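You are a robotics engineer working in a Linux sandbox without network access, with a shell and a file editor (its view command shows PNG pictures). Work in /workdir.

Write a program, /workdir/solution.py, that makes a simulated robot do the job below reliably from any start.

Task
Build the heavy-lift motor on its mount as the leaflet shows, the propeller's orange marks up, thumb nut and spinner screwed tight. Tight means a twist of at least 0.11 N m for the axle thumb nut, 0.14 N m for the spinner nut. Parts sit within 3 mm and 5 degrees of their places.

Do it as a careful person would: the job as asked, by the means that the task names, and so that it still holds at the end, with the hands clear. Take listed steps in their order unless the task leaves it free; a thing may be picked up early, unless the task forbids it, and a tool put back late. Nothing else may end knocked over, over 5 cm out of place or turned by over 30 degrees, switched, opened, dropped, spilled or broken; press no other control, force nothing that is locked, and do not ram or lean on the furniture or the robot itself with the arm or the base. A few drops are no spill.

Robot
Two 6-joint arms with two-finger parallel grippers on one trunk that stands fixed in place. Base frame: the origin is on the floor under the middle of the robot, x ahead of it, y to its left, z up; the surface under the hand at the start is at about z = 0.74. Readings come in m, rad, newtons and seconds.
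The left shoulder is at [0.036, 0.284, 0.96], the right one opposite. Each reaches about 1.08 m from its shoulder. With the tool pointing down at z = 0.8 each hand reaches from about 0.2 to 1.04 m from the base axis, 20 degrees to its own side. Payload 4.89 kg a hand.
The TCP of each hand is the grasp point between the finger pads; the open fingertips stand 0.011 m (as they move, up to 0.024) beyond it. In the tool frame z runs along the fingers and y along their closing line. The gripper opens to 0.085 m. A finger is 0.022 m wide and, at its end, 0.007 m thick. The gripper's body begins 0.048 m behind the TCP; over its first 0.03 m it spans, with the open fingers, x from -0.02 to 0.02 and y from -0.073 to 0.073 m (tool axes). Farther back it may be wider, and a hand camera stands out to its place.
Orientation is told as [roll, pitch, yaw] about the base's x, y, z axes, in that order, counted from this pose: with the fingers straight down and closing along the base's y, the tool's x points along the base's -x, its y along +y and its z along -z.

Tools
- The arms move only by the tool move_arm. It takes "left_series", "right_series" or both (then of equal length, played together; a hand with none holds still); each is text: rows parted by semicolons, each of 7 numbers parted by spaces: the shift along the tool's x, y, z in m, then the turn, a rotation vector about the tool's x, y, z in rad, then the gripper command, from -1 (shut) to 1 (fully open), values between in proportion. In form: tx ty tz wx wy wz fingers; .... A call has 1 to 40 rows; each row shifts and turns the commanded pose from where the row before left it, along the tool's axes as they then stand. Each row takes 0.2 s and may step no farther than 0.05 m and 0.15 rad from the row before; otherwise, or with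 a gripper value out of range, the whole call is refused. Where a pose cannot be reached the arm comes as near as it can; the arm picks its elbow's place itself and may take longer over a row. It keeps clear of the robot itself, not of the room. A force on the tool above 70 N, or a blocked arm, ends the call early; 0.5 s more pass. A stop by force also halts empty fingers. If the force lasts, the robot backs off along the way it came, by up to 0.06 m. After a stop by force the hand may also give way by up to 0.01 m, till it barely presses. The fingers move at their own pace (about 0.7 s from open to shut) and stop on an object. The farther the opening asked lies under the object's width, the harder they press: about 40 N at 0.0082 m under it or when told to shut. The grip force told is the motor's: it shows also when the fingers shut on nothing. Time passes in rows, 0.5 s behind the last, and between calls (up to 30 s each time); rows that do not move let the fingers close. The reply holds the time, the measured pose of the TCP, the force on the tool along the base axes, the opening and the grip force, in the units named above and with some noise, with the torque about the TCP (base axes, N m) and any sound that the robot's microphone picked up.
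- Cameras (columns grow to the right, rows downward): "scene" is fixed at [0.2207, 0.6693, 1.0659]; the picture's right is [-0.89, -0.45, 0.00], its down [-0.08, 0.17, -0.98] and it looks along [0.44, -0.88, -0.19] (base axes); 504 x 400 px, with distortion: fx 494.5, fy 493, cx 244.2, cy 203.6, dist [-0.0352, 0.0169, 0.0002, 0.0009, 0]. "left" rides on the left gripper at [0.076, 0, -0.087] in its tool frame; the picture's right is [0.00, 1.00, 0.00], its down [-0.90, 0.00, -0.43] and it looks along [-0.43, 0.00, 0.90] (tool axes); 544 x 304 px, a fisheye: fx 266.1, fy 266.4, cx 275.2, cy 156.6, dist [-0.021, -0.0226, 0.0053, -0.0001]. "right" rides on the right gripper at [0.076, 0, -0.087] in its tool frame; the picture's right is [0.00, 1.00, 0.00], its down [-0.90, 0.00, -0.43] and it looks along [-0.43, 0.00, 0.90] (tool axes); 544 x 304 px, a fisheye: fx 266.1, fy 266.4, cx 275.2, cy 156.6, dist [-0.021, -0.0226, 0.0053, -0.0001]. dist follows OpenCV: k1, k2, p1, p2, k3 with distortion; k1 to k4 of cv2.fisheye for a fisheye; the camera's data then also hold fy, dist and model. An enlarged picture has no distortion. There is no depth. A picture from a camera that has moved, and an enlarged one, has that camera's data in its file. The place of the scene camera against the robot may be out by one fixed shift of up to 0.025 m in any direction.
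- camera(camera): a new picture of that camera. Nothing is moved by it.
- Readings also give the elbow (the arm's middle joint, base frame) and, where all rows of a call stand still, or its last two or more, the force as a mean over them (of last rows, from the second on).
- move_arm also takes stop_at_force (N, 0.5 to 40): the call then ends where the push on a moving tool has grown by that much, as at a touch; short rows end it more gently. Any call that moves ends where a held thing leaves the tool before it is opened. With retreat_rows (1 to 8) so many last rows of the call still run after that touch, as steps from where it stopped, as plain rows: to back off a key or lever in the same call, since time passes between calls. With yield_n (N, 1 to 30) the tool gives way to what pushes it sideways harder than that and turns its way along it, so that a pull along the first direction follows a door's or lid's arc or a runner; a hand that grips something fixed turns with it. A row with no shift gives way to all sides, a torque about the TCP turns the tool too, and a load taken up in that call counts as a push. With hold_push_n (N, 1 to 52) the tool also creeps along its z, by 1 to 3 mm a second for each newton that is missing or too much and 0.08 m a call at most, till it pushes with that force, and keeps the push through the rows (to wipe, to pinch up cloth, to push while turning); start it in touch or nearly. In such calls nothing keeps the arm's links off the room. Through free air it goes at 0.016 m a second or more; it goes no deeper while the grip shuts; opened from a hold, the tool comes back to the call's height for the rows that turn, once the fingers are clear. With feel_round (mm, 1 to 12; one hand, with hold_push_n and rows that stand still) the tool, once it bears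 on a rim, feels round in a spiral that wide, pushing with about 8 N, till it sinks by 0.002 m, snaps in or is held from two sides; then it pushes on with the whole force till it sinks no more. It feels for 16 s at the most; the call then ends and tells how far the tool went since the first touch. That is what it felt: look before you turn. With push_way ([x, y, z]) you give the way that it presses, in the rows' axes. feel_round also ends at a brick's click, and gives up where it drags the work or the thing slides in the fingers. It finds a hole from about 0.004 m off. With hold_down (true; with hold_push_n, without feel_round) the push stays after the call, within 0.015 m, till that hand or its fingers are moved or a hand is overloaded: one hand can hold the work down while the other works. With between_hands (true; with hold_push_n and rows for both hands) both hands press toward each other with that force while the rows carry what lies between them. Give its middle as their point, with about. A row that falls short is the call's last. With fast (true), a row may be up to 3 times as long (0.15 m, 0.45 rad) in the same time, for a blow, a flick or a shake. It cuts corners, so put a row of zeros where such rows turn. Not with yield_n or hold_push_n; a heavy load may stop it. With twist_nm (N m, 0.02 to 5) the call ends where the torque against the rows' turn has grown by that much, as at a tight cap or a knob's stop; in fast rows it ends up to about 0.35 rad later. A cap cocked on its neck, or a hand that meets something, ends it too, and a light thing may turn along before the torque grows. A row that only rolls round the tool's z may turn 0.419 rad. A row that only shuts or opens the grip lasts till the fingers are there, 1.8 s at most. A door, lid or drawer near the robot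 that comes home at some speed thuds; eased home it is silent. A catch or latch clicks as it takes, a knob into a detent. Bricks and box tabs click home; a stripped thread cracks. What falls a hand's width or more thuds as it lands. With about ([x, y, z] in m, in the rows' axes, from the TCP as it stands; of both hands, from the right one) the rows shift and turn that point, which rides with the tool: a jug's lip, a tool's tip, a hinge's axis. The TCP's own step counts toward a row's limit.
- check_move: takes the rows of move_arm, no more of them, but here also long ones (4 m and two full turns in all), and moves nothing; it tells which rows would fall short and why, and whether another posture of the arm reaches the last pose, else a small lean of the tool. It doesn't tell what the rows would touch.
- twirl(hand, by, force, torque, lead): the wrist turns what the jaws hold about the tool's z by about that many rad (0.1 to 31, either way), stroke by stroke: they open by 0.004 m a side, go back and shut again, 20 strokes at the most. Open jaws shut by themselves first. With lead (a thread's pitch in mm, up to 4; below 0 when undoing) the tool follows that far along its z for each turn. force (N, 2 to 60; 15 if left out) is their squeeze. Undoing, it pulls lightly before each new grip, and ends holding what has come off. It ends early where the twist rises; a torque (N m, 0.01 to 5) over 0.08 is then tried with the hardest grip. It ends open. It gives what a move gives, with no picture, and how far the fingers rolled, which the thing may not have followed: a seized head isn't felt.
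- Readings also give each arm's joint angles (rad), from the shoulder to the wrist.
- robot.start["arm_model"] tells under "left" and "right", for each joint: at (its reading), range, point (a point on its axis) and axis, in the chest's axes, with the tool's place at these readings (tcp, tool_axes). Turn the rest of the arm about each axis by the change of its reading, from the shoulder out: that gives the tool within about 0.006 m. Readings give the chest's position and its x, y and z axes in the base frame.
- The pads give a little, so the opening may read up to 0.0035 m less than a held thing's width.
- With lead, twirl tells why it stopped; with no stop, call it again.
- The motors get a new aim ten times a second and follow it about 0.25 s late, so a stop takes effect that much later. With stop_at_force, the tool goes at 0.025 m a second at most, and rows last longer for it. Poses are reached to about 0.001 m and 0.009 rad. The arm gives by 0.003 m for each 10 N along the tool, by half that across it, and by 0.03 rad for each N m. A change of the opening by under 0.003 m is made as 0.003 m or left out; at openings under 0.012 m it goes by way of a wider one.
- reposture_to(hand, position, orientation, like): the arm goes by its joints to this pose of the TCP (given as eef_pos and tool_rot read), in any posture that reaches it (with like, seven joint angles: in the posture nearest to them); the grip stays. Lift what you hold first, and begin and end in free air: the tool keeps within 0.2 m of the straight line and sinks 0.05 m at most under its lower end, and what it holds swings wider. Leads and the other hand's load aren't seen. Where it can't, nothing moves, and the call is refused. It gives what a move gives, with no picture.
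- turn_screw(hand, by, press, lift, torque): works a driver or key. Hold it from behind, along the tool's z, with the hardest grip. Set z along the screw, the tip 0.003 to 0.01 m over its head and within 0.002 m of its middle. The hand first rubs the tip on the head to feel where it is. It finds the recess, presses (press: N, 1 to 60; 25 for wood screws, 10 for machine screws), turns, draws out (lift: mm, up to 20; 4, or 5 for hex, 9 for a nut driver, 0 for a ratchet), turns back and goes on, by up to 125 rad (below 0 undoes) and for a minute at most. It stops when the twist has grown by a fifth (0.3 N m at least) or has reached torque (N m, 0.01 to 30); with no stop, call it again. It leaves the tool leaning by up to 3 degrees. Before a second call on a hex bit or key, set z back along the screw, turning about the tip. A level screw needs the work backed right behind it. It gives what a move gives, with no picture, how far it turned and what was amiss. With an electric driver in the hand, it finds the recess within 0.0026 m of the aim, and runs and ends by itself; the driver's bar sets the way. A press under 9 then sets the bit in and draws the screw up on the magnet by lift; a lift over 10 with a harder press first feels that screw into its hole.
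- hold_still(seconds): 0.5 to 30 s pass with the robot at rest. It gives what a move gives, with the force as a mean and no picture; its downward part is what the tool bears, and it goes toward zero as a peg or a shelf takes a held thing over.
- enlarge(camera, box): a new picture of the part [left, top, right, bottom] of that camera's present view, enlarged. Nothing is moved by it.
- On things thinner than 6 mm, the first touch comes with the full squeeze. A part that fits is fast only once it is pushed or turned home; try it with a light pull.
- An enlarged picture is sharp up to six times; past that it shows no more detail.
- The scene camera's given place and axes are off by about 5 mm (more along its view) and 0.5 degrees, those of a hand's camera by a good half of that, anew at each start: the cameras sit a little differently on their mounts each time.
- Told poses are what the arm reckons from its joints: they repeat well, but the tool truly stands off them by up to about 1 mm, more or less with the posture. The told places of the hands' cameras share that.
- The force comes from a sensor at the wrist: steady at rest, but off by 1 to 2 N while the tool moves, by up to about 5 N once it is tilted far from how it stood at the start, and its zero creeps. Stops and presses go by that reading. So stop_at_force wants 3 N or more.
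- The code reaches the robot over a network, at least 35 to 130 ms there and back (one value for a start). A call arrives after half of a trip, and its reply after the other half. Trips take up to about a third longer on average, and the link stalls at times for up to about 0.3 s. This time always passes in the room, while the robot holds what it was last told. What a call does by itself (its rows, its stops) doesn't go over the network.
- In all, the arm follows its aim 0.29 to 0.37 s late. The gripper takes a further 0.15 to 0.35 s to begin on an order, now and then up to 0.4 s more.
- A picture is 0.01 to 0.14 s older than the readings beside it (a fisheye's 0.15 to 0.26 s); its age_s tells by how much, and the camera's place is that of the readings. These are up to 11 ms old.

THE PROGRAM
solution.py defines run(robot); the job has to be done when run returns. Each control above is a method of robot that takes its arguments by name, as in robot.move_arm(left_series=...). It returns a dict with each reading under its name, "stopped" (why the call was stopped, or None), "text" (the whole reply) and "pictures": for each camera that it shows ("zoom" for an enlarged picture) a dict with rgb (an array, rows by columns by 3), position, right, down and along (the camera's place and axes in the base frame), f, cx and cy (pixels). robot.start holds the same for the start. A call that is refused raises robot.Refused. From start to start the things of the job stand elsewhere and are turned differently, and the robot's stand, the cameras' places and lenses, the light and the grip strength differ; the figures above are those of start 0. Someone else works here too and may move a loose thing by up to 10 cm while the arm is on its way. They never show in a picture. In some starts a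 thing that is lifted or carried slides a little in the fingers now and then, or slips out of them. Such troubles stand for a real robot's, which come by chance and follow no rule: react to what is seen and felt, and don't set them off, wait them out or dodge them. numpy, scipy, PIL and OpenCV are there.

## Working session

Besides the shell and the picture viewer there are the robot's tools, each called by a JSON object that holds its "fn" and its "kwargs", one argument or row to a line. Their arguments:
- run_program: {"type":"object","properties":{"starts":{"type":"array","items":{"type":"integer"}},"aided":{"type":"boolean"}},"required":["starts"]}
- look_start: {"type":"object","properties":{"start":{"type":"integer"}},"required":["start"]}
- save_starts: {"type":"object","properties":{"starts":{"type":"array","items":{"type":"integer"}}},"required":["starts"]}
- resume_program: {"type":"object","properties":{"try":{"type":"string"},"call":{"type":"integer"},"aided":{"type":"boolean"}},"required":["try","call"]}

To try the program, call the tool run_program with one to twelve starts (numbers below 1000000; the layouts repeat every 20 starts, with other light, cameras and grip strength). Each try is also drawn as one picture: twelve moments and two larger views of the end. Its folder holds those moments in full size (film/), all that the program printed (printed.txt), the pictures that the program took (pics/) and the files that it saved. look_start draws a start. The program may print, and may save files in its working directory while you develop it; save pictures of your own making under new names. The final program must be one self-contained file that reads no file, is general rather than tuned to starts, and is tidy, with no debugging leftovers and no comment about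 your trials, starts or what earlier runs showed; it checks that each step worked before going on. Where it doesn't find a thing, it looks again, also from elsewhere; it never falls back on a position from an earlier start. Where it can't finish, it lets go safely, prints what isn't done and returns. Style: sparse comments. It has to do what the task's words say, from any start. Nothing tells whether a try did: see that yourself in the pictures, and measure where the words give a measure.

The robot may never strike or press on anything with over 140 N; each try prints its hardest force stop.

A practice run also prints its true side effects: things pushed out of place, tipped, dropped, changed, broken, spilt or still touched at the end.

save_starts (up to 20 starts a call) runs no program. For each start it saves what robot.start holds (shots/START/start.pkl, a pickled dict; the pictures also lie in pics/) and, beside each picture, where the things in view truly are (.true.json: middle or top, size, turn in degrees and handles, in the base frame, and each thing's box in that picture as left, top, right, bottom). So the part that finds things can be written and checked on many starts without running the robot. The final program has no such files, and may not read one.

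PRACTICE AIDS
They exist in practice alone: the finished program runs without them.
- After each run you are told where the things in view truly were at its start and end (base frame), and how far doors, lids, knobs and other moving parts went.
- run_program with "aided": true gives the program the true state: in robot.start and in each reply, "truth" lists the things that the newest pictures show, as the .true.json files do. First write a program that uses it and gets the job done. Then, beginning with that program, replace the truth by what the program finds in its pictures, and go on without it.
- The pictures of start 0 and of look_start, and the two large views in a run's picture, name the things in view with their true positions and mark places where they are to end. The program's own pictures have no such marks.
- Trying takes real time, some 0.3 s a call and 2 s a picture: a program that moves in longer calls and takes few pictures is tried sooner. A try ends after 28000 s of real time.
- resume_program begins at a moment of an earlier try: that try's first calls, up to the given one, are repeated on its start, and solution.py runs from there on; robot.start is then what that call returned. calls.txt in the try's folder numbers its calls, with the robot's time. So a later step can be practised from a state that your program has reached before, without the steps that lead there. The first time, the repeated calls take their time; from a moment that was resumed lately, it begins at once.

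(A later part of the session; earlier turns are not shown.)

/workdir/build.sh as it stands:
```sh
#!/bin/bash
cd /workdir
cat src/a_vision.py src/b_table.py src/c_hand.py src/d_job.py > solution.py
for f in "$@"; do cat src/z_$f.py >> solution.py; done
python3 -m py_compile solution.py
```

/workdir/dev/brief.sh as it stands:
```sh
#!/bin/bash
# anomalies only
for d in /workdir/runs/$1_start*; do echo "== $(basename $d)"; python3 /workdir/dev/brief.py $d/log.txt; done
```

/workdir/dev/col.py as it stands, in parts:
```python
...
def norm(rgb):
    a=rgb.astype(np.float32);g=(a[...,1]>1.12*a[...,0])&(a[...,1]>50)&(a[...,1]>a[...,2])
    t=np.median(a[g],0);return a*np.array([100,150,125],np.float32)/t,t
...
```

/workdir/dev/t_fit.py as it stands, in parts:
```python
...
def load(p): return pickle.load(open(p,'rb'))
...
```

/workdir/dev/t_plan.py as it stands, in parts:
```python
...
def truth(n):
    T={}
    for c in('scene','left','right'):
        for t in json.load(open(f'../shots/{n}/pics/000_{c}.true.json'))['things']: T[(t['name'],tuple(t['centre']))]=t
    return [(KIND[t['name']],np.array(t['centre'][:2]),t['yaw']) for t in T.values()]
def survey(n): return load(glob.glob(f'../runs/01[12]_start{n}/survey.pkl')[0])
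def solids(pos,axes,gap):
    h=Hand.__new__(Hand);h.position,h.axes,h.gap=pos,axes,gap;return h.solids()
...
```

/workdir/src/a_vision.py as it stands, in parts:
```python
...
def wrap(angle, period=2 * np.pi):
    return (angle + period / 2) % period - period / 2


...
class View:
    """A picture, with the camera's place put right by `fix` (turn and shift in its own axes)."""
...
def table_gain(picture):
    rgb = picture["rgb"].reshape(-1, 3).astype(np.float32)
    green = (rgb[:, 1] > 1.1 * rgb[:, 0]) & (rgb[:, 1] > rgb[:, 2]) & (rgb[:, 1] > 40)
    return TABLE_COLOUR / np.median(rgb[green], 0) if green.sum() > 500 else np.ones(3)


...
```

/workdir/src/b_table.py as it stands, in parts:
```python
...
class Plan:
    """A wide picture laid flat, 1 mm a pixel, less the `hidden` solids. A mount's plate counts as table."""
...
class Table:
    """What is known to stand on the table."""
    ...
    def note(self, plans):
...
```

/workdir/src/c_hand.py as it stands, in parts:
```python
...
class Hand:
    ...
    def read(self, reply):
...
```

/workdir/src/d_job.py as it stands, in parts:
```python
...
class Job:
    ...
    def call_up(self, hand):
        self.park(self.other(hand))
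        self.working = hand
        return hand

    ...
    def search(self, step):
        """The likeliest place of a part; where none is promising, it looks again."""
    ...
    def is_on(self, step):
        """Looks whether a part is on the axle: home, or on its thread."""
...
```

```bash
            self.turn_blades(np.pi / 2, 0.25)
            self.hold_bell(self.other(hand))
        self.take_hold(hand, step, 0.0)
        for _ in range(3):
            hand.twirl(by=31, force=15, torque=1.5 * step.twist, lead=step.lead)
            if hand.stopped:
                break
        hand.go(angles=down(0.3), gap=step.width + SPARE)
        hand.set_gap(SHUT)
        slack = hand.torque[2]
        resisted = hand.holds(step.width) and not hand.send([[0, 0, 0, 0, 0, 0.02]] * 30, twist_nm=1.25 * step.twist)
        twist = abs(hand.torque[2] - slack)
        note("twist", step.name, resisted, round(twist, 3))
        hand.release()
        if step.kind == "spinner":
            self.clear()
        home = self.is_on(step) and self.table.built[step.name].base < step.seat + 0.0025
        if not (home and resisted and twist > step.twist):
            raise Trouble(f"the {step.name} is not screwed tight")

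    # The whole

    def clear(self):
        """Puts down what is held, and takes the hands away."""
        for hand in sorted(self.hands, key=lambda hand: abs(hand.angles[1])):
            if hand.load and hand.holds(hand.load.step.width):
                self.set_down(hand)
            lost = hand.load
            hand.release()
            if lost:
                self.look_over(hand, hand.position[:2])
            self.park(hand)

    def persist(self, action, tries):
        for attempt in range(tries):
            try:
                if attempt:
                    self.clear()
                return action(attempt)
            except (Trouble, self.robot.Refused) as trouble:
                note("TROUBLE", trouble)
                if attempt == tries - 1:
                    raise

    def prepare(self, attempt):
        self.survey(WIDER_SURVEY if attempt % 2 else SURVEY)
        mount = self.table.mount
        if not mount or not self.table.leaflet and not attempt:
            raise Trouble("the mount or the leaflet was not found")
        for hand in self.hands:
            self.calibrate(self.call_up(hand))
        mount.yaw = self.look_over(self.working, mount.xy + (0.03, 0)).plate_yaw(mount.xy)
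        self.table.measured = True

    def build(self, step, attempt):
        if not (attempt and self.is_on(step)):
            self.lower(self.fetch(step), step, wary=attempt < 3)
            if not self.is_on(step):
                raise Trouble(f"the {step.name} is not in its place")
        if step.lead:
            self.screw(step)

    def do_all(self):
        self.persist(self.prepare, 3)
        for step in STEPS:
            self.persist(partial(self.build, step), 6)
            self.done.append(step.name)
        self.persist(lambda _: self.turn_blades(self.table.mount.yaw + np.pi / 2, 0.045), 2)


def note(*words):
    pass


def run(robot):
    job = Job(robot)
    try:
        job.do_all()
        print("The motor is built.")
    except Exception as trouble:
        undone = [step.name for step in STEPS if step.name not in job.done]
        print(f"Stopped: {trouble}. Not done: {', '.join(undone) or 'lining up the propeller'}.")
    try:
        job.persist(lambda _: job.clear(), 2)
    except (Trouble, robot.Refused) as trouble:
        print(f"The hands are not clear: {trouble}.")
E
cat > src/z_dbg.py <<'E'


import pickle, sys, time, traceback, os
np.set_printoptions(precision=4, suppress=True, linewidth=250)
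_log = open("log.txt", "w", buffering=1)
_fits, _plans, _state = [], [], {"truth": None, "n": 0, "t": 0}
_run, _fit, _find_pose, _plan_init, _do_all = run, fit, find_pose, Plan.__init__, Job.do_all


def note(*words):
    print("#", *[str(w)[:140].replace("array", "").replace("np.float64", "") for w in words], file=_log)


def _who():
    names = [f.name for f in traceback.extract_stack()[:-2] if f.name not in ("run", "do_all", "send", "move", "go", "call", "<module>", "_run_code", "build", "persist", "travel", "hover")]
    return ">".join(names[-2:])


class Spy:
    def __init__(self, robot):
        self.robot, self.start, self.Refused = robot, robot.start, robot.Refused
        self.seen = {}

    def __getattr__(self, name):
        def call(**k):
            r = getattr(self.robot, name)(**k)
            _state["n"] += 1
            side = k.get("hand") or k.get("camera") or ("left" if "left_series" in k else "right")
            line = f"{_state['n']} {name[:5]} {side[0]} {_who()}"
            if name not in ("camera", "enlarge", "check_move"):
                g = lambda key: r[f"{side}_{key}"]
                line += f" t{r['time']} {g('eef_pos')} {g('tool_rot')} F{g('force')} T{g('torque')[2]} gap {g('finger_gap')} {g('grip_force')}"
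                if r["stopped"]:
                    line += " STOP " + r["stopped"].replace("the force on the tool changed by as much as was asked; the commanded pose now lies on the row's line, as far along as the tool got", "touch")
                extra = [l for l in r["text"].split("\n") if not l.startswith(("time", "left", "right", "chest", "stopped"))]
                if extra:
                    line += " ++ " + " | ".join(extra)
            elif r.get("truth"):
                _state["truth"] = r["truth"]
                for t in r["truth"]:
                    key = (t["name"], tuple(t["centre"]), t["tilt"])
                    if key not in self.seen and t["name"] != "leaflet":
                        self.seen[key] = 1
                        line += f" <{t['name'].split()[-1]} {t['centre']} z{t['foot_top_z']} y{t['yaw']} tilt {t['tilt']}>"
            print(line.replace(", ", ","), file=_log)
            return r
        return call


def _keep(views, shape, out, **more):
    kind = [k for k in SHAPES if SHAPES[k] is shape][0]
    pack = lambda v: dict(picture={**v.picture, "rgb": cv2.imencode(".jpg", v.picture["rgb"], [1, 96])[1]}, eye=v.eye, axes=v.axes, gain=v.gain)
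    _fits.append(dict(n=_state["n"], who=more.pop("who"), kind=kind, views=[pack(v) for v in views], truth=_state["truth"], out=(out.foot, out.axes, out.match), **more))
    return kind


def fit(views, shape, pose, freedom, reach=0):
    out = _fit(views, shape, pose, freedom, reach)
    who = _who()
    if shape is not SHAPES["mount"] and "fitted" not in who:
        kind = _keep(views, shape, out, who=who, start=(pose.foot, pose.axes), freedom=freedom, reach=reach)
        note("fit", kind, who.split(">")[-1], "moved", ((out.foot - pose.foot) / MM).round(1), "at", out.foot, "tilt %.1f match %.2f" % (np.degrees(out.tilt), out.match))
    return out


def find_pose(views, shape, spot, yaw):
    out = _find_pose(views, shape, spot, yaw)
    kind = _keep(views, shape, out, who=_who() + ">pose", spot=spot, yaw=yaw)
    note("pose", kind, "moved", ((out.place(UP * shape.height / 2) - spot) / MM).round(1)[:2], "at", out.foot, "tilt %.1f match %.2f" % (np.degrees(out.tilt), out.match))
    return out


def _init(self, view, hidden, mount=None, height=0.006):
    _plan_init(self, view, hidden, mount, height)
    _plans.append(dict(n=_state["n"], picture=view.picture, eye=view.eye, axes=view.axes, gain=view.gain, hidden=[np.float32(h) for h in hidden], truth=_state["truth"],
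                       mount=mount and (mount.xy, mount.yaw), height=height))
    if height < 0.01:
        note("finds", *[f"{f.kind[:4]}{f.xy.round(3)}" for f in self.finds])


def _all(self):
    try:
        _do_all(self)
    except Exception:
        traceback.print_exc(file=_log)
        raise


Plan.__init__, Job.do_all = _init, _all


def run(robot):
    t = time.time()
    try:
        _run(Spy(robot))
    except Exception:
        traceback.print_exc(file=_log)
        print([l.strip()[-90:] for l in traceback.format_exc().split('\n') if 'solution' in l][-2:], traceback.format_exc().split('\n')[-2])
    finally:
        pickle.dump(_fits, open("fits.pkl", "wb"))
        pickle.dump(_plans, open("plans.pkl", "wb"))
        note("real time", time.time() - t)
E
./build.sh; cat dev/t_plan.py; df -h /workdir | tail -1; du -sh runs
```

```text
from t_fit import *
import json,glob,sys
KIND={'wound stator':'stator','ball bearing':'bearing','bearing spacer':'spacer','rotor bell':'bell','two-blade propeller':'propeller','axle thumb nut':'nut','spinner nut':'spinner','leaflet':'leaflet'}
def truth(n):
    T={}
    for c in('scene','left','right'):
        for t in json.load(open(f'../shots/{n}/pics/000_{c}.true.json'))['things']: T[(t['name'],tuple(t['centre']))]=t
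    return [(KIND[t['name']],np.array(t['centre'][:2]),t['yaw']) for t in T.values()]
def survey(n): return load(glob.glob(f'../runs/01[12]_start{n}/survey.pkl')[0])
def solids(pos,axes,gap):
    h=Hand.__new__(Hand);h.position,h.axes,h.gap=pos,axes,gap;return h.solids()
def show(P,F):
    im=(P.rgb[...,::-1]*P.seen[...,None]).clip(0,255).astype(np.uint8).copy()
    for f in F:
        q=((f.xy-P.CORNER)/MM).astype(int);cv2.circle(im,(q[1],q[0]),30,(255,0,255),2);cv2.putText(im,f.kind,(q[1]+20,q[0]),0,.9,(0,255,255),2)
    return cv2.resize(im,None,fx=.5,fy=.5,interpolation=cv2.INTER_AREA)
if __name__=='__main__':
  for n in map(int,sys.argv[1:]) if sys.argv[1:] else range(20):
    T=truth(n);I=[];cnt=[[] for t in T];false=[];mounts=[];t0=time.time();PP=[]
    for side,pic,pos,axes in survey(n):
        v=View(pic,np.zeros(6),table_gain(pic));P=Plan(v,solids(pos,axes,0));F=P.finds;PP.append(P)
        for f in F:
            if f.kind=='mount': mounts.append(P.plate_yaw(f.xy));continue
            d=[np.linalg.norm(t[1]-f.xy)+(t[0]!=f.kind) for t in T];i=int(np.argmin(d))
            if d[i]<0.025: cnt[i].append(int(d[i]*1000))
            else: false.append((f.kind,np.round(f.xy,3).tolist()))
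            if f.kind=='propeller' and abs(wrap(np.degrees(f.yaw)-T[i][2],180))>4: false.append(('yaw',np.degrees(f.yaw),T[i][2]))
        I.append(show(P,F))
    cv2.imwrite(f'/tmp/plan{n}.png',np.vstack([np.hstack(I[:2]),np.hstack(I[2:])]))
    t1=time.time();l=find_leaflet(PP);lt=[t for t in T if t[0]=='leaflet']
    ls=None if l is None else ('%.2f'%l.weight,(np.round((l.xy+0.096*heading(l.yaw)[:2]-lt[0][1])*1000).tolist(),round(np.degrees(l.yaw)-90-lt[0][2])) if lt else '')
    print(n,' '.join(f'{t[0][:4]}{c}' for t,c in zip(T,cnt) if t[0]!='leaflet').replace(', ',','),'F',false,'M',np.degrees(mounts),ls,'%.1fs %.1fs'%(t1-t0,time.time()-t1))
/dev/vda        252G  2.5G   79G   4% /
983M	runs
```

```bash
cd /workdir; cd dev; cat > t_table.py <<'E'
from t_plan import *
for n in range(20):
    T=[t for t in truth(n) if t[0]!='leaflet'];PP=[]
    for side,pic,pos,axes in survey(n):
        PP.append(Plan(View(pic,np.zeros(6),table_gain(pic)),solids(pos,axes,0)))
    tb=Table();tb.mount=max([f for p in PP for f in p.finds if f.kind=='mount'],key=lambda f:f.weight);tb.note(PP)
    out=[]
    for f in tb.loose:
        d=[np.linalg.norm(t[1]-f.xy)+(t[0]!=f.kind) for t in T];i=int(np.argmin(d))
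        if d[i]>0.008: out.append((f.kind,f.xy.round(3),round(f.weight,1),round(d[i],3)))
        elif f.kind=='propeller': out.append(round(wrap(np.degrees(f.yaw)-T[i][2],180)))
    print(n,len(tb.loose),len(T),out,(tb.mount.xy-load('mounts.pkl')[n]).round(3))
E
python3 t_table.py
```

```text
0 8 8 [-1] [-0. -0.]
1 8 8 [('propeller', array([ 0.82, -0.37]), np.float64(3.1), np.float64(0.01))] [-0. -0.]
2 8 8 [-1, ('nut', array([ 0.41, -0.04]), np.float64(4.0), np.float64(0.01))] [ 0. -0.]
3 8 8 [-1, ('bell', array([ 0.77, -0.28]), np.float64(1.1), np.float64(0.012))] [-0.  0.]
4 8 8 [-1] [0. 0.]
5 8 8 [-1] [-0.  0.]
6 8 8 [-1] [-0. -0.]
7 8 8 [0] [0. 0.]
8 8 8 [-1] [-0. -0.]
9 8 8 [-1] [-0. -0.]
10 8 8 [-1] [-0. -0.]
11 8 8 [-1] [-0.  0.]
12 8 8 [-1] [ 0. -0.]
13 8 8 [-1] [-0. -0.]
14 8 8 [-1] [-0. -0.]
15 8 8 [-1] [ 0. -0.]
16 8 8 [-1, ('bearing', array([ 0.83, -0.15]), np.float64(2.3), np.float64(0.009))] [-0.  0.]
17 8 8 [-1] [ 0. -0.]
18 8 8 [-1] [0. 0.]
19 8 8 [-1] [-0. -0.]
```

```bash
cd /workdir; cat > src/z_neg.py <<'E'


_build = Job.build


def _neg_build(self, step, attempt):
    if not attempt:
        self.call_up(self.working)
        note("NEG", step.name, self.is_on(step))
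    return _build(self, step, attempt)


Job.build = _neg_build
E
./build.sh dbg neg
```

```text
(no output)
```

{"fn": "run_program", "kwargs": {
  "starts": [25,28,32],
  "aided": true
}}

```text
start 25: the program ran to its end; ended at 924 s after 433 calls; force stops 0; side effects: none; picture: runs/017_start25/film.png
truly, at the start (base frame, m): wound stator middle [0.516, -0.083, 0.747], turned -122.0 degrees; ball bearing middle [0.611, 0.001, 0.744], turned 38.0 degrees; bearing spacer middle [0.738, 0.109, 0.745], turned -87.0 degrees; ball bearing middle [0.732, -0.219, 0.744], turned -145.0 degrees; rotor bell middle [0.537, -0.216, 0.769], turned 57.0 degrees; two-blade propeller middle [0.673, -0.397, 0.744], turned 122.0 degrees; axle thumb nut middle [0.651, 0.053, 0.753], turned 30.0 degrees; spinner nut middle [0.773, -0.133, 0.758], turned -150.0 degrees
truly, at the end (base frame, m): wound stator middle [0.625, -0.08, 0.8], turned -122.0 degrees; rotor bell middle [0.625, -0.08, 0.822], turned 57.0 degrees; two-blade propeller middle [0.625, -0.08, 0.841], turned 90.0 degrees; axle thumb nut middle [0.625, -0.08, 0.851], turned 15.0 degrees; spinner nut middle [0.45, -0.07, 0.758], turned 142.0 degrees
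Stopped: the right hand was stopped: it fell short. Not done: spinner.
The hands are not clear: the right hand was stopped: it fell short.

start 28: the program ran to its end; ended at 1163 s after 493 calls; force stops 0; side effects: none; picture: runs/017_start28/film.png
truly, at the start (base frame, m): wound stator middle [0.742, -0.167, 0.747], turned 34.0 degrees; ball bearing middle [0.643, 0.218, 0.744], turned -18.0 degrees; bearing spacer middle [0.851, 0.186, 0.745], turned -5.0 degrees; ball bearing middle [0.833, -0.086, 0.744], turned -92.0 degrees; rotor bell middle [0.62, -0.108, 0.769], turned 170.0 degrees; two-blade propeller middle [0.739, -0.401, 0.744], turned 179.0 degrees; axle thumb nut middle [0.879, 0.104, 0.753], turned -169.0 degrees; spinner nut middle [0.63, -0.198, 0.758], turned 71.0 degrees
truly, at the end (base frame, m): wound stator middle [0.725, -0.03, 0.8], turned 34.0 degrees; rotor bell middle [0.725, -0.03, 0.822], turned 171.0 degrees; two-blade propeller middle [0.725, -0.03, 0.841], turned -89.0 degrees; axle thumb nut middle [0.725, -0.03, 0.851], turned 113.0 degrees; spinner nut middle [0.725, -0.03, 0.868], turned 161.0 degrees
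Stopped: the right hand was stopped: stopped in row 23 (left hand): the arm was blocked (hand on something outside); the commanded pose is now the measured one. Not done: spinner.

start 32: the program ran to its end; ended at 969 s after 428 calls; force stops 0; side effects: lm rotor is still touched; picture: runs/017_start32/film.png
truly, at the start (base frame, m): wound stator middle [0.627, -0.236, 0.747], turned -90.0 degrees; ball bearing middle [0.579, 0.101, 0.744], turned -32.0 degrees; bearing spacer middle [0.682, 0.014, 0.745], turned 14.0 degrees; ball bearing middle [0.666, 0.185, 0.744], turned 92.0 degrees; rotor bell middle [0.689, 0.085, 0.769], turned -170.0 degrees; two-blade propeller middle [0.636, -0.404, 0.744], turned -29.0 degrees; axle thumb nut middle [0.754, 0.071, 0.753], turned 100.0 degrees; spinner nut middle [0.739, -0.268, 0.758], turned 82.0 degrees; leaflet middle [0.921, -0.059, 0.873], turned -92.0 degrees
truly, at the end (base frame, m): wound stator middle [0.625, -0.08, 0.8], turned -90.0 degrees; rotor bell middle [0.626, -0.08, 0.823], turned 102.0 degrees; two-blade propeller middle [0.626, -0.08, 0.841], turned -91.0 degrees; axle thumb nut middle [0.625, -0.08, 0.851], turned 89.0 degrees; spinner nut middle [0.626, -0.08, 0.864], turned 86.0 degrees; leaflet middle [0.921, -0.059, 0.873], turned -92.0 degrees
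Stopped: the right hand was stopped: it fell short. Not done: spinner.
The hands are not clear: the right hand was stopped: it fell short.
```

```bash
cd /workdir; for s in 25 28 32; do echo == $s; grep -E "^# (NEG|is_on|astray|TROUBLE|twist|blades|real)|fit .* has_slid" runs/017_start$s/log.txt | cut -c1-150 | sed 's/  */ /g' | awk '{printf "%s\n",$0}' | head -70; done | head -75
```

```text
== 25
# is_on stator match 0.17 tilt 0.009 over -8.8 [4.4079 0.5635]
# astray stator match 0.20 tilt 0.263 bottom 39.8 [ 3.612 -3.0325]
# NEG stator False
# fit stator has_slid moved [ 0.1 -0.7 0. ] at [ 0.6252 -0.0804 0.8672] tilt 0.0 match 0.90
# is_on stator match 0.93 tilt 0.010 over 0.8 [-0.2689 -0.4608]
# is_on lower bearing match 0.40 tilt 0.040 over -9.0 [-0.2832 -0.0705]
# astray lower bearing match 0.28 tilt 0.338 bottom 84.3 [-1.1067 1.7721]
# NEG lower bearing False
# fit bearing has_slid moved [-0.4 0.6 -0.2] at [ 0.624 -0.0799 0.8666] tilt 0.5 match 1.00
# is_on lower bearing match 0.80 tilt 0.019 over -0.2 [0.2195 0.0669]
# is_on spacer match 0.25 tilt 0.004 over 1.9 [0.5001 0.0756]
# astray spacer match 0.49 tilt 1.584 bottom 71.1 [ 0.0332 -6.2617]
# NEG spacer False
# fit spacer has_slid moved [-0.2 0.2 -0.1] at [ 0.6237 -0.0798 0.8672] tilt 0.4 match 0.69
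# is_on spacer match 0.61 tilt 0.016 over 0.4 [-0.0307 -0.1076]
# is_on upper bearing match 0.31 tilt 0.008 over -6.0 [-1.8037 -0.2021]
# astray upper bearing match 0.34 tilt 0.407 bottom 78.4 [0.814 0.0638]
# NEG upper bearing False
# TROUBLE the right hand was stopped: stopped in row 7 (right hand): the held thing left the tool; the commanded pose is now the measured one
# is_on upper bearing match 0.31 tilt 0.002 over -8.3 [-1.3659 -0.4389]
# astray upper bearing match 0.33 tilt 0.270 bottom 74.3 [ 1.8483 -2.4255]
# fit bearing has_slid moved [0.2 0.2 0.1] at [ 0.6254 -0.081 0.8681] tilt 0.4 match 1.00
# is_on upper bearing match 0.98 tilt 0.017 over 0.7 [ 0.3281 -0.1329]
# is_on rotor bell match 0.41 tilt 0.025 over -3.9 [0.0269 0.0037]
# astray rotor bell match 0.32 tilt 0.071 bottom 51.2 [-4.0038 -0.9601]
# NEG rotor bell False
# fit bell has_slid moved [-0.1 -0.1 -0.1] at [ 0.6244 -0.0804 0.8672] tilt 0.0 match 0.74
# is_on rotor bell match 0.64 tilt 0.016 over -0.7 [-0.2637 -0.2377]
# is_on thumb nut match 0.17 tilt 0.039 over -2.8 [ 0.3528 -0.6645]
# astray thumb nut match 0.26 tilt 1.511 bottom 106.2 [14.0068 -6.7755]
# NEG thumb nut False
# fit nut has_slid moved [-0.4 -0.4 -0.2] at [ 0.6241 -0.0808 0.8718] tilt 0.4 match 0.75
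# is_on thumb nut match 0.82 tilt 0.046 over 6.5 [1.3246 0.1978]
# twist thumb nut True 0.2
# is_on thumb nut match 0.80 tilt 0.036 over 0.2 [0.8099 0.1011]
# is_on propeller match 0.39 tilt 0.012 over 5.0 [-1.0957 0.8085]
# astray propeller match 0.34 tilt 0.081 bottom 92.6 [-10.108 -5.1699]
# NEG propeller False
# fit propeller has_slid moved [ 0.3 -0.4 0.2] at [ 0.624 -0.0807 0.8862] tilt 0.5 match 1.00
# is_on propeller match 0.84 tilt 0.010 over -0.3 [ 0.3063 -0.1474]
# is_on spinner match 0.09 tilt 0.005 over 8.7 [-0.9751 -5.6241]
# astray spinner match 0.31 tilt 1.603 bottom 100.4 [-20.9249 -12.6458]
# NEG spinner False
# fit spinner has_slid moved [-2.7 0.5 -1.3] at [ 0.6221 -0.0807 0.885 ] tilt 0.8 match 0.48
# TROUBLE the spinner has slid in the fingers
# is_on spinner match 0.18 tilt 0.019 over -8.6 [-3.0268 -2.0345]
# astray spinner match 0.32 tilt 1.520 bottom 99.5 [-20.5061 -13.1235]
# fit spinner has_slid moved [-0.5 1.4 -0.2] at [ 0.6241 -0.08 0.886 ] tilt 0.6 match 0.43
# TROUBLE the spinner has slid in the fingers
# is_on spinner match 0.04 tilt 0.005 over 1.0 [-2.7989 -0.428 ]
# astray spinner match 0.29 tilt 1.602 bottom 100.0 [-20.0627 12.8189]
# TROUBLE the right hand was stopped: stopped in row 7 (right hand): the held thing left the tool; the commanded pose is now the measured one
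# is_on spinner match 0.05 tilt 0.001 over -0.4 [ 2.0238 -1.2812]
# astray spinner match 0.33 tilt 1.564 bottom 100.4 [-20.7941 -12.7539]
# TROUBLE the right hand was stopped: it fell short
# TROUBLE the right hand was stopped: it fell short
# TROUBLE the right hand was stopped: it fell short
# TROUBLE the right hand was stopped: it fell short
# TROUBLE the right hand was stopped: it fell short
# real time 547.5539498329163
== 28
# is_on stator match 0.22 tilt 0.012 over -8.1 [4.2474 0.0348]
# astray stator match 0.23 tilt 0.070 bottom 42.6 [ 4.4967 -0.8681]
# NEG stator False
# fit stator has_slid moved [ 0.6 -0.1 0.3] at [ 0.7261 -0.0283 0.8672] tilt 0.4 match 0.91
# is_on stator match 0.93 tilt 0.003 over 0.8 [-0.0391 0.1445]
# is_on lower bearing match 0.43 tilt 0.041 over -8.5 [0.0056 0.1414]
# astray lower bearing match 0.27 tilt 0.139 bottom 80.0 [0.5696 0.9001]
# NEG lower bearing False
# fit bearing has_slid moved [ 0. -0.2 0. ] at [ 0.725 -0.0309 0.8678] tilt 0.4 match 1.00
# is_on lower bearing match 0.80 tilt 0.015 over 0.3 [-0.2039 0.1266]
# is_on spacer match 0.23 tilt 0.012 over 2.0 [0.1956 0.2587]
# astray spacer match 0.42 tilt 1.439 bottom 80.4 [-9.9095 -0.1842]
# NEG spacer False
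```

```bash
cd /workdir; for s in 25 28 32; do echo == $s; grep -m1 -B5 -A3 -E "hold_bell.*STOP|TROUBLE the (right|left)" runs/017_start$s/log.txt | cut -c1-260; done
```

```text
== 25
192 move_ r fetch>grasp t333.3 [0.4394,-0.3206,0.7645] [0.001,-0.001,0.0] F[0.2,0.0,0.1] T0.01 gap 0.0375 0.0
193 move_ r grasp>set_gap t335.1 [0.4394,-0.3206,0.7646] [0.001,-0.001,0.0] F[0.7,-0.1,0.3] T0.02 gap 0.0259 19.3
194 enlar r grasp>zoom
# fit bearing grasp moved [-0.2 -0.7  0. ] at [ 0.4396 -0.321   0.74  ] tilt 0.0 match 1.00
195 move_ r _neg_build>lower t337.4 [0.4389,-0.3206,0.8872] [0.001,-0.007,0.0] F[0.5,-0.7,-0.4] T0.02 gap 0.0216 0.0 STOP stopped in row 7 (right hand): the held thing left the tool; the commanded pose is now the measured one
# TROUBLE the right hand was stopped: stopped in row 7 (right hand): the held thing left the tool; the commanded pose is now the measured one
196 move_ r clear>release t339.2 [0.4389,-0.3206,0.8875] [0.001,-0.007,0.0] F[0.6,-0.5,-0.1] T0.0 gap 0.0356 0.0
197 move_ r clear>look_over t341.0 [0.4384,-0.3206,0.9697] [0.002,-0.005,0.0] F[0.7,0.1,-0.5] T0.01 gap 0.0853 0.2
198 camer r plan>look <bearing [0.439,-0.323,0.744] z[0.74,0.748] y-29.0 tilt 0>
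== 28
416 move_ l screw>hold_bell t883.8 [0.6551,-0.0299,0.8385] [-0.004,-0.684,0.0] F[-1.2,1.0,1.0] T-0.04 gap 0.0852 0.1
417 move_ l screw>hold_bell t885.3 [0.6551,-0.0304,0.8387] [0.008,-1.1,-0.004] F[-2.0,2.3,1.1] T-0.25 gap 0.0852 0.0
418 move_ l screw>hold_bell t889.0 [0.7183,-0.03,0.8079] [0.008,-1.1,-0.005] F[-1.0,2.6,1.5] T-0.28 gap 0.0852 0.0
419 move_ l hold_bell>set_gap t890.9 [0.7183,-0.0305,0.8078] [0.005,-1.099,-0.004] F[-3.1,0.0,2.1] T0.47 gap 0.0569 29.6
420 move_ r screw>take_hold t896.1 [0.4199,-0.0473,0.9279] [-0.004,0.004,0.0] F[0.7,1.0,-0.2] T0.03 gap 0.0461 0.0 STOP stopped in row 23 (left hand): the arm was blocked (hand on something outside); the commanded pose is now the measured one ++ stops so far: 
# TROUBLE the right hand was stopped: stopped in row 23 (left hand): the arm was blocked (hand on something outside); the commanded pose is now the me
421 move_ r clear>release t897.8 [0.4198,-0.0483,0.9282] [-0.002,0.004,0.0] F[0.3,0.2,0.3] T0.02 gap 0.06 0.1 ++ stops so far: 1
422 move_ r clear>park t903.1 [0.42,-0.5499,1.0616] [-0.002,0.004,0.0] F[0.3,0.9,-0.1] T0.04 gap 0.0852 0.1 ++ stops so far: 1
423 move_ l clear>release t904.8 [0.7185,-0.0303,0.8075] [-0.002,-1.101,-0.002] F[-1.0,2.7,0.8] T-0.31 gap 0.0713 0.0 ++ stops so far: 1
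== 32
148 move_ l fetch>grasp t247.6 [0.5781,0.0999,0.7643] [0.003,0.002,0.004] F[0.1,0.3,-0.2] T0.0 gap 0.0372 0.1
149 move_ l grasp>set_gap t249.3 [0.5782,0.1,0.7644] [0.003,0.002,0.004] F[0.1,0.1,0.0] T0.0 gap 0.026 20.4
150 enlar l grasp>zoom <bearing [0.579,0.1,0.744] z[0.74,0.748] y-32.0 tilt 0>
# fit bearing grasp moved [ 0.2 -0.   0. ] at [0.5791 0.1009 0.74  ] tilt 0.0 match 1.00
151 move_ l _neg_build>lower t251.0 [0.5776,0.0999,0.8598] [0.002,-0.002,0.003] F[-0.1,-0.3,-0.9] T-0.01 gap 0.0216 0.0 STOP stopped in row 6 (left hand): the held thing left the tool; the commanded pose is now the measured one
# TROUBLE the left hand was stopped: stopped in row 6 (left hand): the held thing left the tool; the commanded pose is now the measured one
152 move_ l clear>release t252.5 [0.5779,0.1,0.8596] [0.002,-0.002,0.003] F[-0.2,-0.4,-1.0] T-0.01 gap 0.0356 0.1
153 move_ l clear>look_over t254.4 [0.5776,0.1002,0.9699] [0.002,-0.002,0.003] F[0.7,-0.1,-0.1] T0.0 gap 0.0853 0.0
154 camer l plan>look <bearing [0.581,0.145,0.744] z[0.74,0.748] y28.0 tilt 180>
```

```bash
cd /workdir; cat > dev/brief.py <<'E'
import sys,re,numpy as np
L=open(sys.argv[1]).read().split('\n');W=int(sys.argv[2]) if sys.argv[2:] else 170
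num=lambda s:np.array([float(x) for x in re.findall(r'-?\d+\.?\d*(?:e-?\d+)?',s)])
n=0
for i,l in enumerate(L):
    show=False;l=re.sub(' +',' ',l)
    if l[:1].isdigit(): n=l.split()[0]
    neg='NEG' in ''.join(L[i+1:i+4])
    if l.startswith('# fit') and 'is_on' not in l:
        mv=num(re.search(r'moved \[(.*?)\]',l).group(1));m=float(l.split()[-1])
        show=(np.linalg.norm(mv)>1.1 or m<0.35) if 'has_slid' in l else (np.linalg.norm(mv)>2 or m<0.4)
    elif l.startswith('# fit'): pass
    elif l.startswith('# pose'):
        v=num(l);show=(v[-1]<0.6 or v[-2]>4 or abs(v[-3]-0.74)>0.002) and 'astray' not in L[i+1]
    elif l.startswith('# lowered'):
        v=num(l);show=abs(v[0]-(6.2 if 'nut' in l else 4.5 if 'spinner' in l else 0))>1.5
    elif l.startswith('# is_on'):
        v=num(l);show=not neg and (v[0]<0.55 or v[1]>0.05 or np.hypot(*v[3:5])>1.3 or abs(v[2])>1.3 and not 3<v[2]<7.5)
    elif l.startswith('# astray'): show=num(l)[0]>0.45
    elif l.startswith('# NEG'): show='True' in l
    elif l.startswith('# grip'): show='True' not in l or num(l)[-1]>6
    elif l.startswith('# twist'): show='True' not in l or num(l)[-1]<(0.13 if 'nut' in l else 0.16)
    elif l.startswith('# blades'): show='None' in l or abs((num(l)[0]-num(l)[1]+np.pi/2)%np.pi-np.pi/2)>0.045
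    elif l.startswith('# finds'): pass
    elif l.startswith('# TROUBLE'): show='left the tool' not in l
    elif l.startswith('# '): show=True
    elif 'STOP' in l:
        show=not(('touch' in l and ('lower' in l or 'set_down' in l)) or 'rose to the torque' in l or 'screw' in l and 'torque' in l)
        l=re.sub(r' F\[.*? gap',' gap',l).replace('the held thing left the tool; the commanded pose is now the measured one','DROP')
    elif 'Error' in l or '++' in l and 'twirl' not in l and 'stops so far' not in l: show=True
    elif re.search(r'tilt \d\d+>',l): show=True;l=' '.join(x for x in re.findall('<.*?>',l) if re.search(r'tilt \d\d+>',x))
    if show: print(' %s: '%n+l[:W])
E
dev/brief.sh 017
```

```text
== 017_start25
 83: # grip lower bearing (([ 0.7318, -0.2195, 0.74 ]), (0.0)) (([0., 0., 0.]), (0.0), False, (7.4))
 123: # astray spacer match 0.49 tilt 1.584 bottom 71.1 [ 0.0332 -6.2617]
 162: # fit bearing grasp moved [-0.3 4.1 0. ] at [ 0.4792 -0.3546 0.74 ] tilt 0.0 match 0.00
 170: # grip upper bearing (([ 0.4502, -0.2829, 0.74 ]), (0.0)) (([ 0., 0., -0.]), (0.0), False, (7.4))
 195: 195 move_ r _neg_build>lower t337.4 [0.4389,-0.3206,0.8872] [0.001,-0.007,0.0] gap 0.0216 0.0 STOP stopped in row 7 (right hand): DROP
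 203: # is_on upper bearing match 0.31 tilt 0.002 over -8.3 [-1.3659 -0.4389]
 284: # is_on thumb nut match 0.82 tilt 0.046 over 6.5 [1.3246 0.1978]
 350: # fit spinner has_slid moved [-2.7 0.5 -1.3] at [ 0.6221 -0.0807 0.885 ] tilt 0.8 match 0.48
 350: # TROUBLE the spinner has slid in the fingers
 361: # is_on spinner match 0.18 tilt 0.019 over -8.6 [-3.0268 -2.0345]
 377: # fit spinner has_slid moved [-0.5 1.4 -0.2] at [ 0.6241 -0.08 0.886 ] tilt 0.6 match 0.43
 377: # TROUBLE the spinner has slid in the fingers
 388: # is_on spinner match 0.04 tilt 0.005 over 1.0 [-2.7989 -0.428 ]
 401: 401 move_ r _neg_build>lower t851.5 [0.4396,-0.0796,0.8825] [0.0,0.002,-0.002] gap 0.0316 0.0 STOP stopped in row 7 (right hand): DROP
 404: <nut [0.431,-0.091,0.757] z[0.729,0.785] y41.0 tilt 124>
 409: # is_on spinner match 0.05 tilt 0.001 over -0.4 [ 2.0238 -1.2812]
 415: # pose spinner moved [ 4.1 -3. ] at [ 0.4187 -0.0805 0.7664] tilt 123.3 match 0.76
 415: # grip spinner (([ 0.4187, -0.0805, 0.7664]), (2.15)) (([ 0. , -0.5 , 2.3977]), (1.1), False, (25.1))
 423: 423 move_ r fetch>set_down t910.8 [0.4404,-0.0805,0.7847] [-0.002,1.1,-2.405] gap 0.0343 20.4 STOP stopped in row 6 (right hand): the arm was blocked (forearm on somethin
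 426: # TROUBLE the right hand was stopped: it fell short
 428: # TROUBLE the right hand was stopped: it fell short
 430: # TROUBLE the right hand was stopped: it fell short
 432: # TROUBLE the right hand was stopped: it fell short
 433: # TROUBLE the right hand was stopped: it fell short
 433: # real time 547.5539498329163
== 017_start28
 112: # grip spacer (([0.8509, 0.1858, 0.74 ]), (0.0)) (([ 0., 0., -0.]), (0.0), False, (7.4))
 130: # fit spacer grasp moved [0. 0. 0.] at [0.6804 0.2006 0.74 ] tilt 0.0 match 0.00
 165: # grip upper bearing (([ 0.8333, -0.0846, 0.74 ]), (0.0)) (([ 0., 0., -0.]), (0.0), False, (7.4))
 241: # grip thumb nut (([0.8786, 0.1034, 0.74 ]), (0.0)) (([ 0., 0., -0.]), (0.0), False, (7.4))
 304: # grip propeller (([ 0.7387, -0.3995, 0.74 ]), (0.0)) (([ 0. , 0. , -0.0196]), (0.0), False, (7.4))
 352: # grip spinner (([ 0.6294, -0.1966, 0.74 ]), (0.0)) (([ 0., 0., -0.]), (0.0), False, (7.4))
 378: # fit spinner has_slid moved [-5.9 -2. -2.8] at [ 0.7188 -0.0308 0.8837] tilt 0.2 match 0.26
 378: # TROUBLE the spinner has slid in the fingers
 389: # is_on spinner match 0.05 tilt 0.019 over 11.5 [-1.3359 -4.9829]
 420: 420 move_ r screw>take_hold t896.1 [0.4199,-0.0473,0.9279] [-0.004,0.004,0.0] gap 0.0461 0.0 STOP stopped in row 23 (left hand): the arm was blocked (hand on something ou
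 420: # TROUBLE the right hand was stopped: stopped in row 23 (left hand): the arm was blocked (hand on something outside); the commanded pose is now the me
 437: 437 move_ r screw>take_hold t957.2 [0.4206,-0.0466,0.9276] [-0.009,0.003,0.0] gap 0.0461 0.1 STOP stopped in row 24 (left hand): the arm was blocked (arm near the other a
 437: # TROUBLE the right hand was stopped: stopped in row 24 (left hand): the arm was blocked (arm near the other arm); the commanded pose is now the measu
 454: 454 move_ r screw>take_hold t1019.3 [0.4207,-0.0499,0.9281] [-0.009,0.002,0.0] gap 0.0461 0.0 STOP stopped in row 23 (left hand): the arm was blocked (hand on something o
 454: # TROUBLE the right hand was stopped: stopped in row 23 (left hand): the arm was blocked (hand on something outside); the commanded pose is now the me
 471: 471 move_ r screw>take_hold t1080.4 [0.42,-0.055,0.926] [-0.007,0.001,0.007] gap 0.0461 0.1 STOP stopped in row 23 (left hand): the arm was blocked (hand on something out
 471: # TROUBLE the right hand was stopped: stopped in row 23 (left hand): the arm was blocked (hand on something outside); the commanded pose is now the me
 488: 488 move_ r screw>take_hold t1142.5 [0.4194,-0.0493,0.9281] [-0.007,0.002,-0.005] gap 0.0461 0.1 STOP stopped in row 23 (left hand): the arm was blocked (hand on somethin
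 488: # TROUBLE the right hand was stopped: stopped in row 23 (left hand): the arm was blocked (hand on something outside); the commanded pose is now the me
 493: # real time 735.5039768218994
== 017_start32
 109: # astray spacer match 0.51 tilt 1.586 bottom 70.7 [ 0.1456 -6.4325]
 151: 151 move_ l _neg_build>lower t251.0 [0.5776,0.0999,0.8598] [0.002,-0.002,0.003] gap 0.0216 0.0 STOP stopped in row 6 (left hand): DROP
 154: <bearing [0.581,0.145,0.744] z[0.74,0.748] y28.0 tilt 180>
 159: # is_on upper bearing match 0.29 tilt 0.012 over -5.3 [-2.2091 0.2017]
 165: # grip upper bearing (([0.5809, 0.1452, 0.74 ]), (0.0)) (([ 0., 0., -0.]), (0.0), False, (7.4))
 179: <bearing [0.56,0.161,0.744] z[0.74,0.748] y-15.0 tilt 180>
 183: # grip upper bearing (([0.5593, 0.161 , 0.74 ]), (0.0)) (([ 0., 0., -0.]), (0.0), False, (7.4))
 201: # grip upper bearing (([0.5602, 0.1613, 0.74 ]), (0.0)) (([ 0., 0., -0.]), (0.0), False, (7.4))
 213: <bearing [0.56,0.16,0.744] z[0.74,0.748] y-99.0 tilt 180>
 226: <bearing [0.626,-0.08,0.87] z[0.866,0.874] y-99.0 tilt 180>
 231: <bearing [0.625,-0.08,0.83] z[0.826,0.834] y-100.0 tilt 180>
 243: # grip rotor bell (([0.6888, 0.085 , 0.74 ]), (0.0)) (([ 0., 0., -0.]), (0.0), False, (7.4))
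 267: # fit bell has_slid moved [-4.2 -0. -2. ] at [ 0.6206 -0.0796 0.8638] tilt 0.0 match 0.50
 267: # TROUBLE the rotor bell has slid in the fingers
 279: # is_on rotor bell match 0.39 tilt 0.009 over -5.0 [0.2169 0.0548]
 424: # twist spinner True 0.1
 428: # TROUBLE the right hand was stopped: it fell short
 428: # TROUBLE the right hand was stopped: it fell short
 428: # TROUBLE the right hand was stopped: it fell short
 428: # TROUBLE the right hand was stopped: it fell short
 428: # TROUBLE the right hand was stopped: it fell short
 428: # TROUBLE the right hand was stopped: it fell short
 428: # TROUBLE the right hand was stopped: it fell short
 428: # TROUBLE the right hand was stopped: it fell short
 428: # real time 695.3289258480072
```

```bash
cd /workdir; p(){ sed -n "/^$2 /,/^$3 /p" runs/017_start$1/log.txt | sed 's/  */ /g; s/the commanded pose is now the measured one//' | grep -v "^# finds" | cut -c1-${4:-230}; }; echo; p 25 160 168; echo; p 25 416 428 300; echo; p 32 417 428 330; grep -A3 -B4 "# twist" runs/017_start25/log.txt | cut -c1-330
```

```text
160 enlar r two_views>zoom
# pose bearing moved [0.7 0.6] at [ 0.4795 -0.3587 0.7409] tilt 0.5 match 0.92
# grip upper bearing (([ 0.4795, -0.3588, 0.74 ]), (0.0)) (([ 0., 0., -0.]), (0.0), True, (1.4))
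161 move_ r fetch>grasp t286.2 [0.4799,-0.3584,0.7927] [0.002,0.0,0.0] F[0.6,0.0,0.2] T0.03 gap 0.0367 0.0
162 enlar r grasp>zoom <bearing [0.452,-0.286,0.744] z[0.74,0.748] y-71.0 tilt 0>
# fit bearing grasp moved [-0.3 4.1 0. ] at [ 0.4792 -0.3546 0.74 ] tilt 0.0 match 0.00
163 move_ r fetch>look_over t289.4 [0.4785,-0.359,0.9709] [0.002,0.0,0.0] F[0.3,-0.6,-0.3] T0.01 gap 0.0853 0.0
164 camer r plan>look <bearing [0.451,-0.283,0.744] z[0.74,0.748] y-71.0 tilt 0>
165 move_ r fetch>look_over t291.9 [0.4498,-0.284,0.9697] [-0.002,0.0,-0.002] F[0.4,-0.9,-0.1] T0.03 gap 0.0853 0.0
166 camer r plan>look
167 move_ r locate>two_views t294.5 [0.4497,-0.2834,0.9203] [-0.003,0.004,-0.598] F[0.5,0.0,0.5] T0.03 gap 0.0853 0.1
168 enlar r two_views>zoom

416 move_ r fetch>grasp t888.3 [0.4526,-0.112,0.827] [-0.002,-0.502,2.393] F[1.2,-1.5,-0.6] T-0.01 gap 0.0464 0.0
417 move_ r grasp>settle t889.5 [0.4525,-0.1121,0.826] [-0.002,-0.501,2.393] F[1.1,-1.3,-0.6] T0.0 gap 0.0464 0.0
418 move_ r fetch>grasp t893.1 [0.4313,-0.092,0.7729] [-0.002,-0.501,2.393] F[1.3,-1.3,-1.1] T0.02 gap 0.0464 0.1
419 move_ r grasp>set_gap t895.1 [0.4313,-0.092,0.773] [-0.002,-0.501,2.393] F[1.1,-1.3,-0.5] T0.02 gap 0.0343 20.4
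420 move_ r set_down>straighten t897.8 [0.4566,-0.1149,0.8342] [0.0,0.003,2.397] F[0.7,-0.3,-0.3] T0.03 gap 0.0343 19.9
421 move_ r fetch>set_down t906.6 [0.4398,-0.0806,0.7945] [0.002,0.272,-2.4] F[-0.2,-0.3,0.4] T0.0 gap 0.0343 20.3
422 move_ r fetch>set_down t909.0 [0.4399,-0.0806,0.7908] [-0.002,1.1,-2.403] F[-2.3,0.8,2.7] T-0.26 gap 0.0343 19.6
423 move_ r fetch>set_down t910.8 [0.4404,-0.0805,0.7847] [-0.002,1.1,-2.405] F[-1.9,1.3,2.0] T-0.3 gap 0.0343 20.4 STOP stopped in row 6 (right hand): the arm was blocked (forearm on something outside);  ++ the right forearm leant on something,up to 72 N | hardest press of base,trunk or arm so far:
424 move_ r fetch>set_down t911.9 [0.4405,-0.0808,0.7858] [-0.002,1.1,-2.404] F[-2.1,1.1,1.9] T-0.3 gap 0.0343 20.6 ++ hardest press of base,trunk or arm so far: 70 N | stops so far: 1
425 move_ r set_down>release t913.9 [0.4404,-0.0808,0.7858] [0.0,1.1,-2.404] F[-2.1,1.1,2.2] T-0.29 gap 0.0483 0.0 ++ hardest press of base,trunk or arm so far: 70 N | stops so far: 1
426 move_ r set_down>straighten t915.1 [0.4285,-0.0921,0.7939] [0.0,1.1,-2.404] F[-1.9,0.5,1.6] T-0.2 gap 0.0483 0.2 ++ hardest press of base,trunk or arm so far: 70 N | stops so far: 1
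# TROUBLE the right hand was stopped: it fell short
427 move_ r clear>release t916.9 [0.4285,-0.0921,0.7939] [0.0,1.1,-2.404] F[-1.7,0.5,1.8] T-0.19 gap 0.0624 0.1 ++ hardest press of base,trunk or arm so far: 70 N | stops so far: 1
428 move_ r park>straighten t917.9 [0.4285,-0.0921,0.7939] [0.0,1.1,-2.404] F[-1.8,0.7,1.9] T-0.21 gap 0.0624 0.0 ++ hardest press of base,trunk or arm so far: 70 N | stops so far: 1

417 move_ r take_hold>settle t861.9 [0.6254,-0.0797,0.9206] [0.003,0.001,-0.005] F[1.1,-0.5,0.5] T0.0 gap 0.046 0.2
418 move_ r screw>take_hold t864.6 [0.6254,-0.0794,0.8793] [-0.003,-0.002,-0.005] F[1.2,-0.7,0.4] T0.0 gap 0.046 0.1
419 move_ r take_hold>set_gap t866.3 [0.6253,-0.0795,0.8795] [-0.005,-0.002,-0.005] F[1.2,-0.9,0.6] T0.0 gap 0.0343 17.3
420 twirl r screw>twirl t933.1 [0.6258,-0.0801,0.8765] [-0.003,0.002,-2.271] F[1.5,-0.5,0.7] T0.0 gap 0.0515 0.0 ++ fingers rolled: 17.977 | strokes: 7
421 twirl r screw>twirl t956.8 [0.6257,-0.0798,0.8772] [-0.007,0.0,1.169] F[1.5,-0.5,0.3] T0.0 gap 0.0515 0.0 STOP the twist at the wrist rose to the torque asked for ++ fingers rolled: 0.506 | strokes: 2
422 move_ r _neg_build>screw t959.1 [0.6259,-0.0801,0.8774] [-0.003,-0.002,0.3] F[0.7,-0.2,0.6] T0.0 gap 0.0455 0.0
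423 move_ r screw>set_gap t961.0 [0.6259,-0.08,0.8775] [-0.003,-0.002,0.3] F[0.7,-0.3,1.3] T0.0 gap 0.0348 35.2
424 move_ r _neg_build>screw t962.1 [0.6259,-0.08,0.8775] [-0.004,-0.002,0.292] F[0.9,-0.1,0.7] T-0.1 gap 0.0348 35.9 STOP stopped in row 3 (right hand): the torque grew by the amount asked; 
# twist spinner True 0.1
425 move_ r screw>release t963.8 [0.6259,-0.08,0.8775] [-0.004,-0.002,0.292] F[1.0,-0.1,0.9] T-0.01 gap 0.0489 0.0
426 move_ r clear>release t965.5 [0.6259,-0.08,0.8776] [-0.004,-0.004,0.292] F[0.9,0.0,0.8] T-0.01 gap 0.0629 0.0
427 move_ r clear>park t966.4 [0.6258,-0.08,0.8817] [-0.004,-0.004,0.292] F[0.5,-0.4,0.2] T-0.01 gap 0.0629 0.0
428 move_ r clear>park t968.7 [0.4908,-0.0799,0.881] [0.003,0.0,0.299] F[1.2,-0.4,0.3] T0.0 gap 0.0848 0.0
291 twirl l screw>twirl t645.2 [0.6256,-0.0796,0.879] [-0.018,0.004,-0.248] F[-1.4,0.0,0.2] T-0.03 gap 0.0343 0.0 STOP the twist at the wrist rose to the torque asked for ++ fingers rolled: 12.584 | strokes: 7
292 move_ l _neg_build>screw t647.2 [0.6253,-0.0799,0.879] [-0.001,-0.003,0.302] F[-1.2,-0.7,0.5] T-0.01 gap 0.0343 0.1
293 move_ l screw>set_gap t648.9 [0.6254,-0.0798,0.8791] [-0.001,-0.003,0.302] F[-1.0,-0.3,0.4] T-0.01 gap 0.0232 41.8
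294 move_ l _neg_build>screw t649.9 [0.6254,-0.0798,0.8791] [-0.002,-0.003,0.291] F[-0.5,-0.3,0.6] T-0.21 gap 0.0232 41.0 STOP stopped in row 2 (left hand): the torque grew by the amount asked; the commanded pose is now the measured one
# twist thumb nut True 0.2
295 move_ l screw>release t651.7 [0.6253,-0.0798,0.8791] [-0.002,-0.003,0.302] F[-0.9,-0.8,0.5] T-0.02 gap 0.0373 0.0
296 move_ l is_on>two_views t653.5 [0.6242,-0.0805,0.9198] [-0.004,-0.004,0.595] F[-1.2,-0.3,0.0] T-0.03 gap 0.0853 0.0
297 enlar l two_views>zoom <nut [0.625,-0.08,0.851] z[0.838,0.863] y15.0 tilt 0>
```

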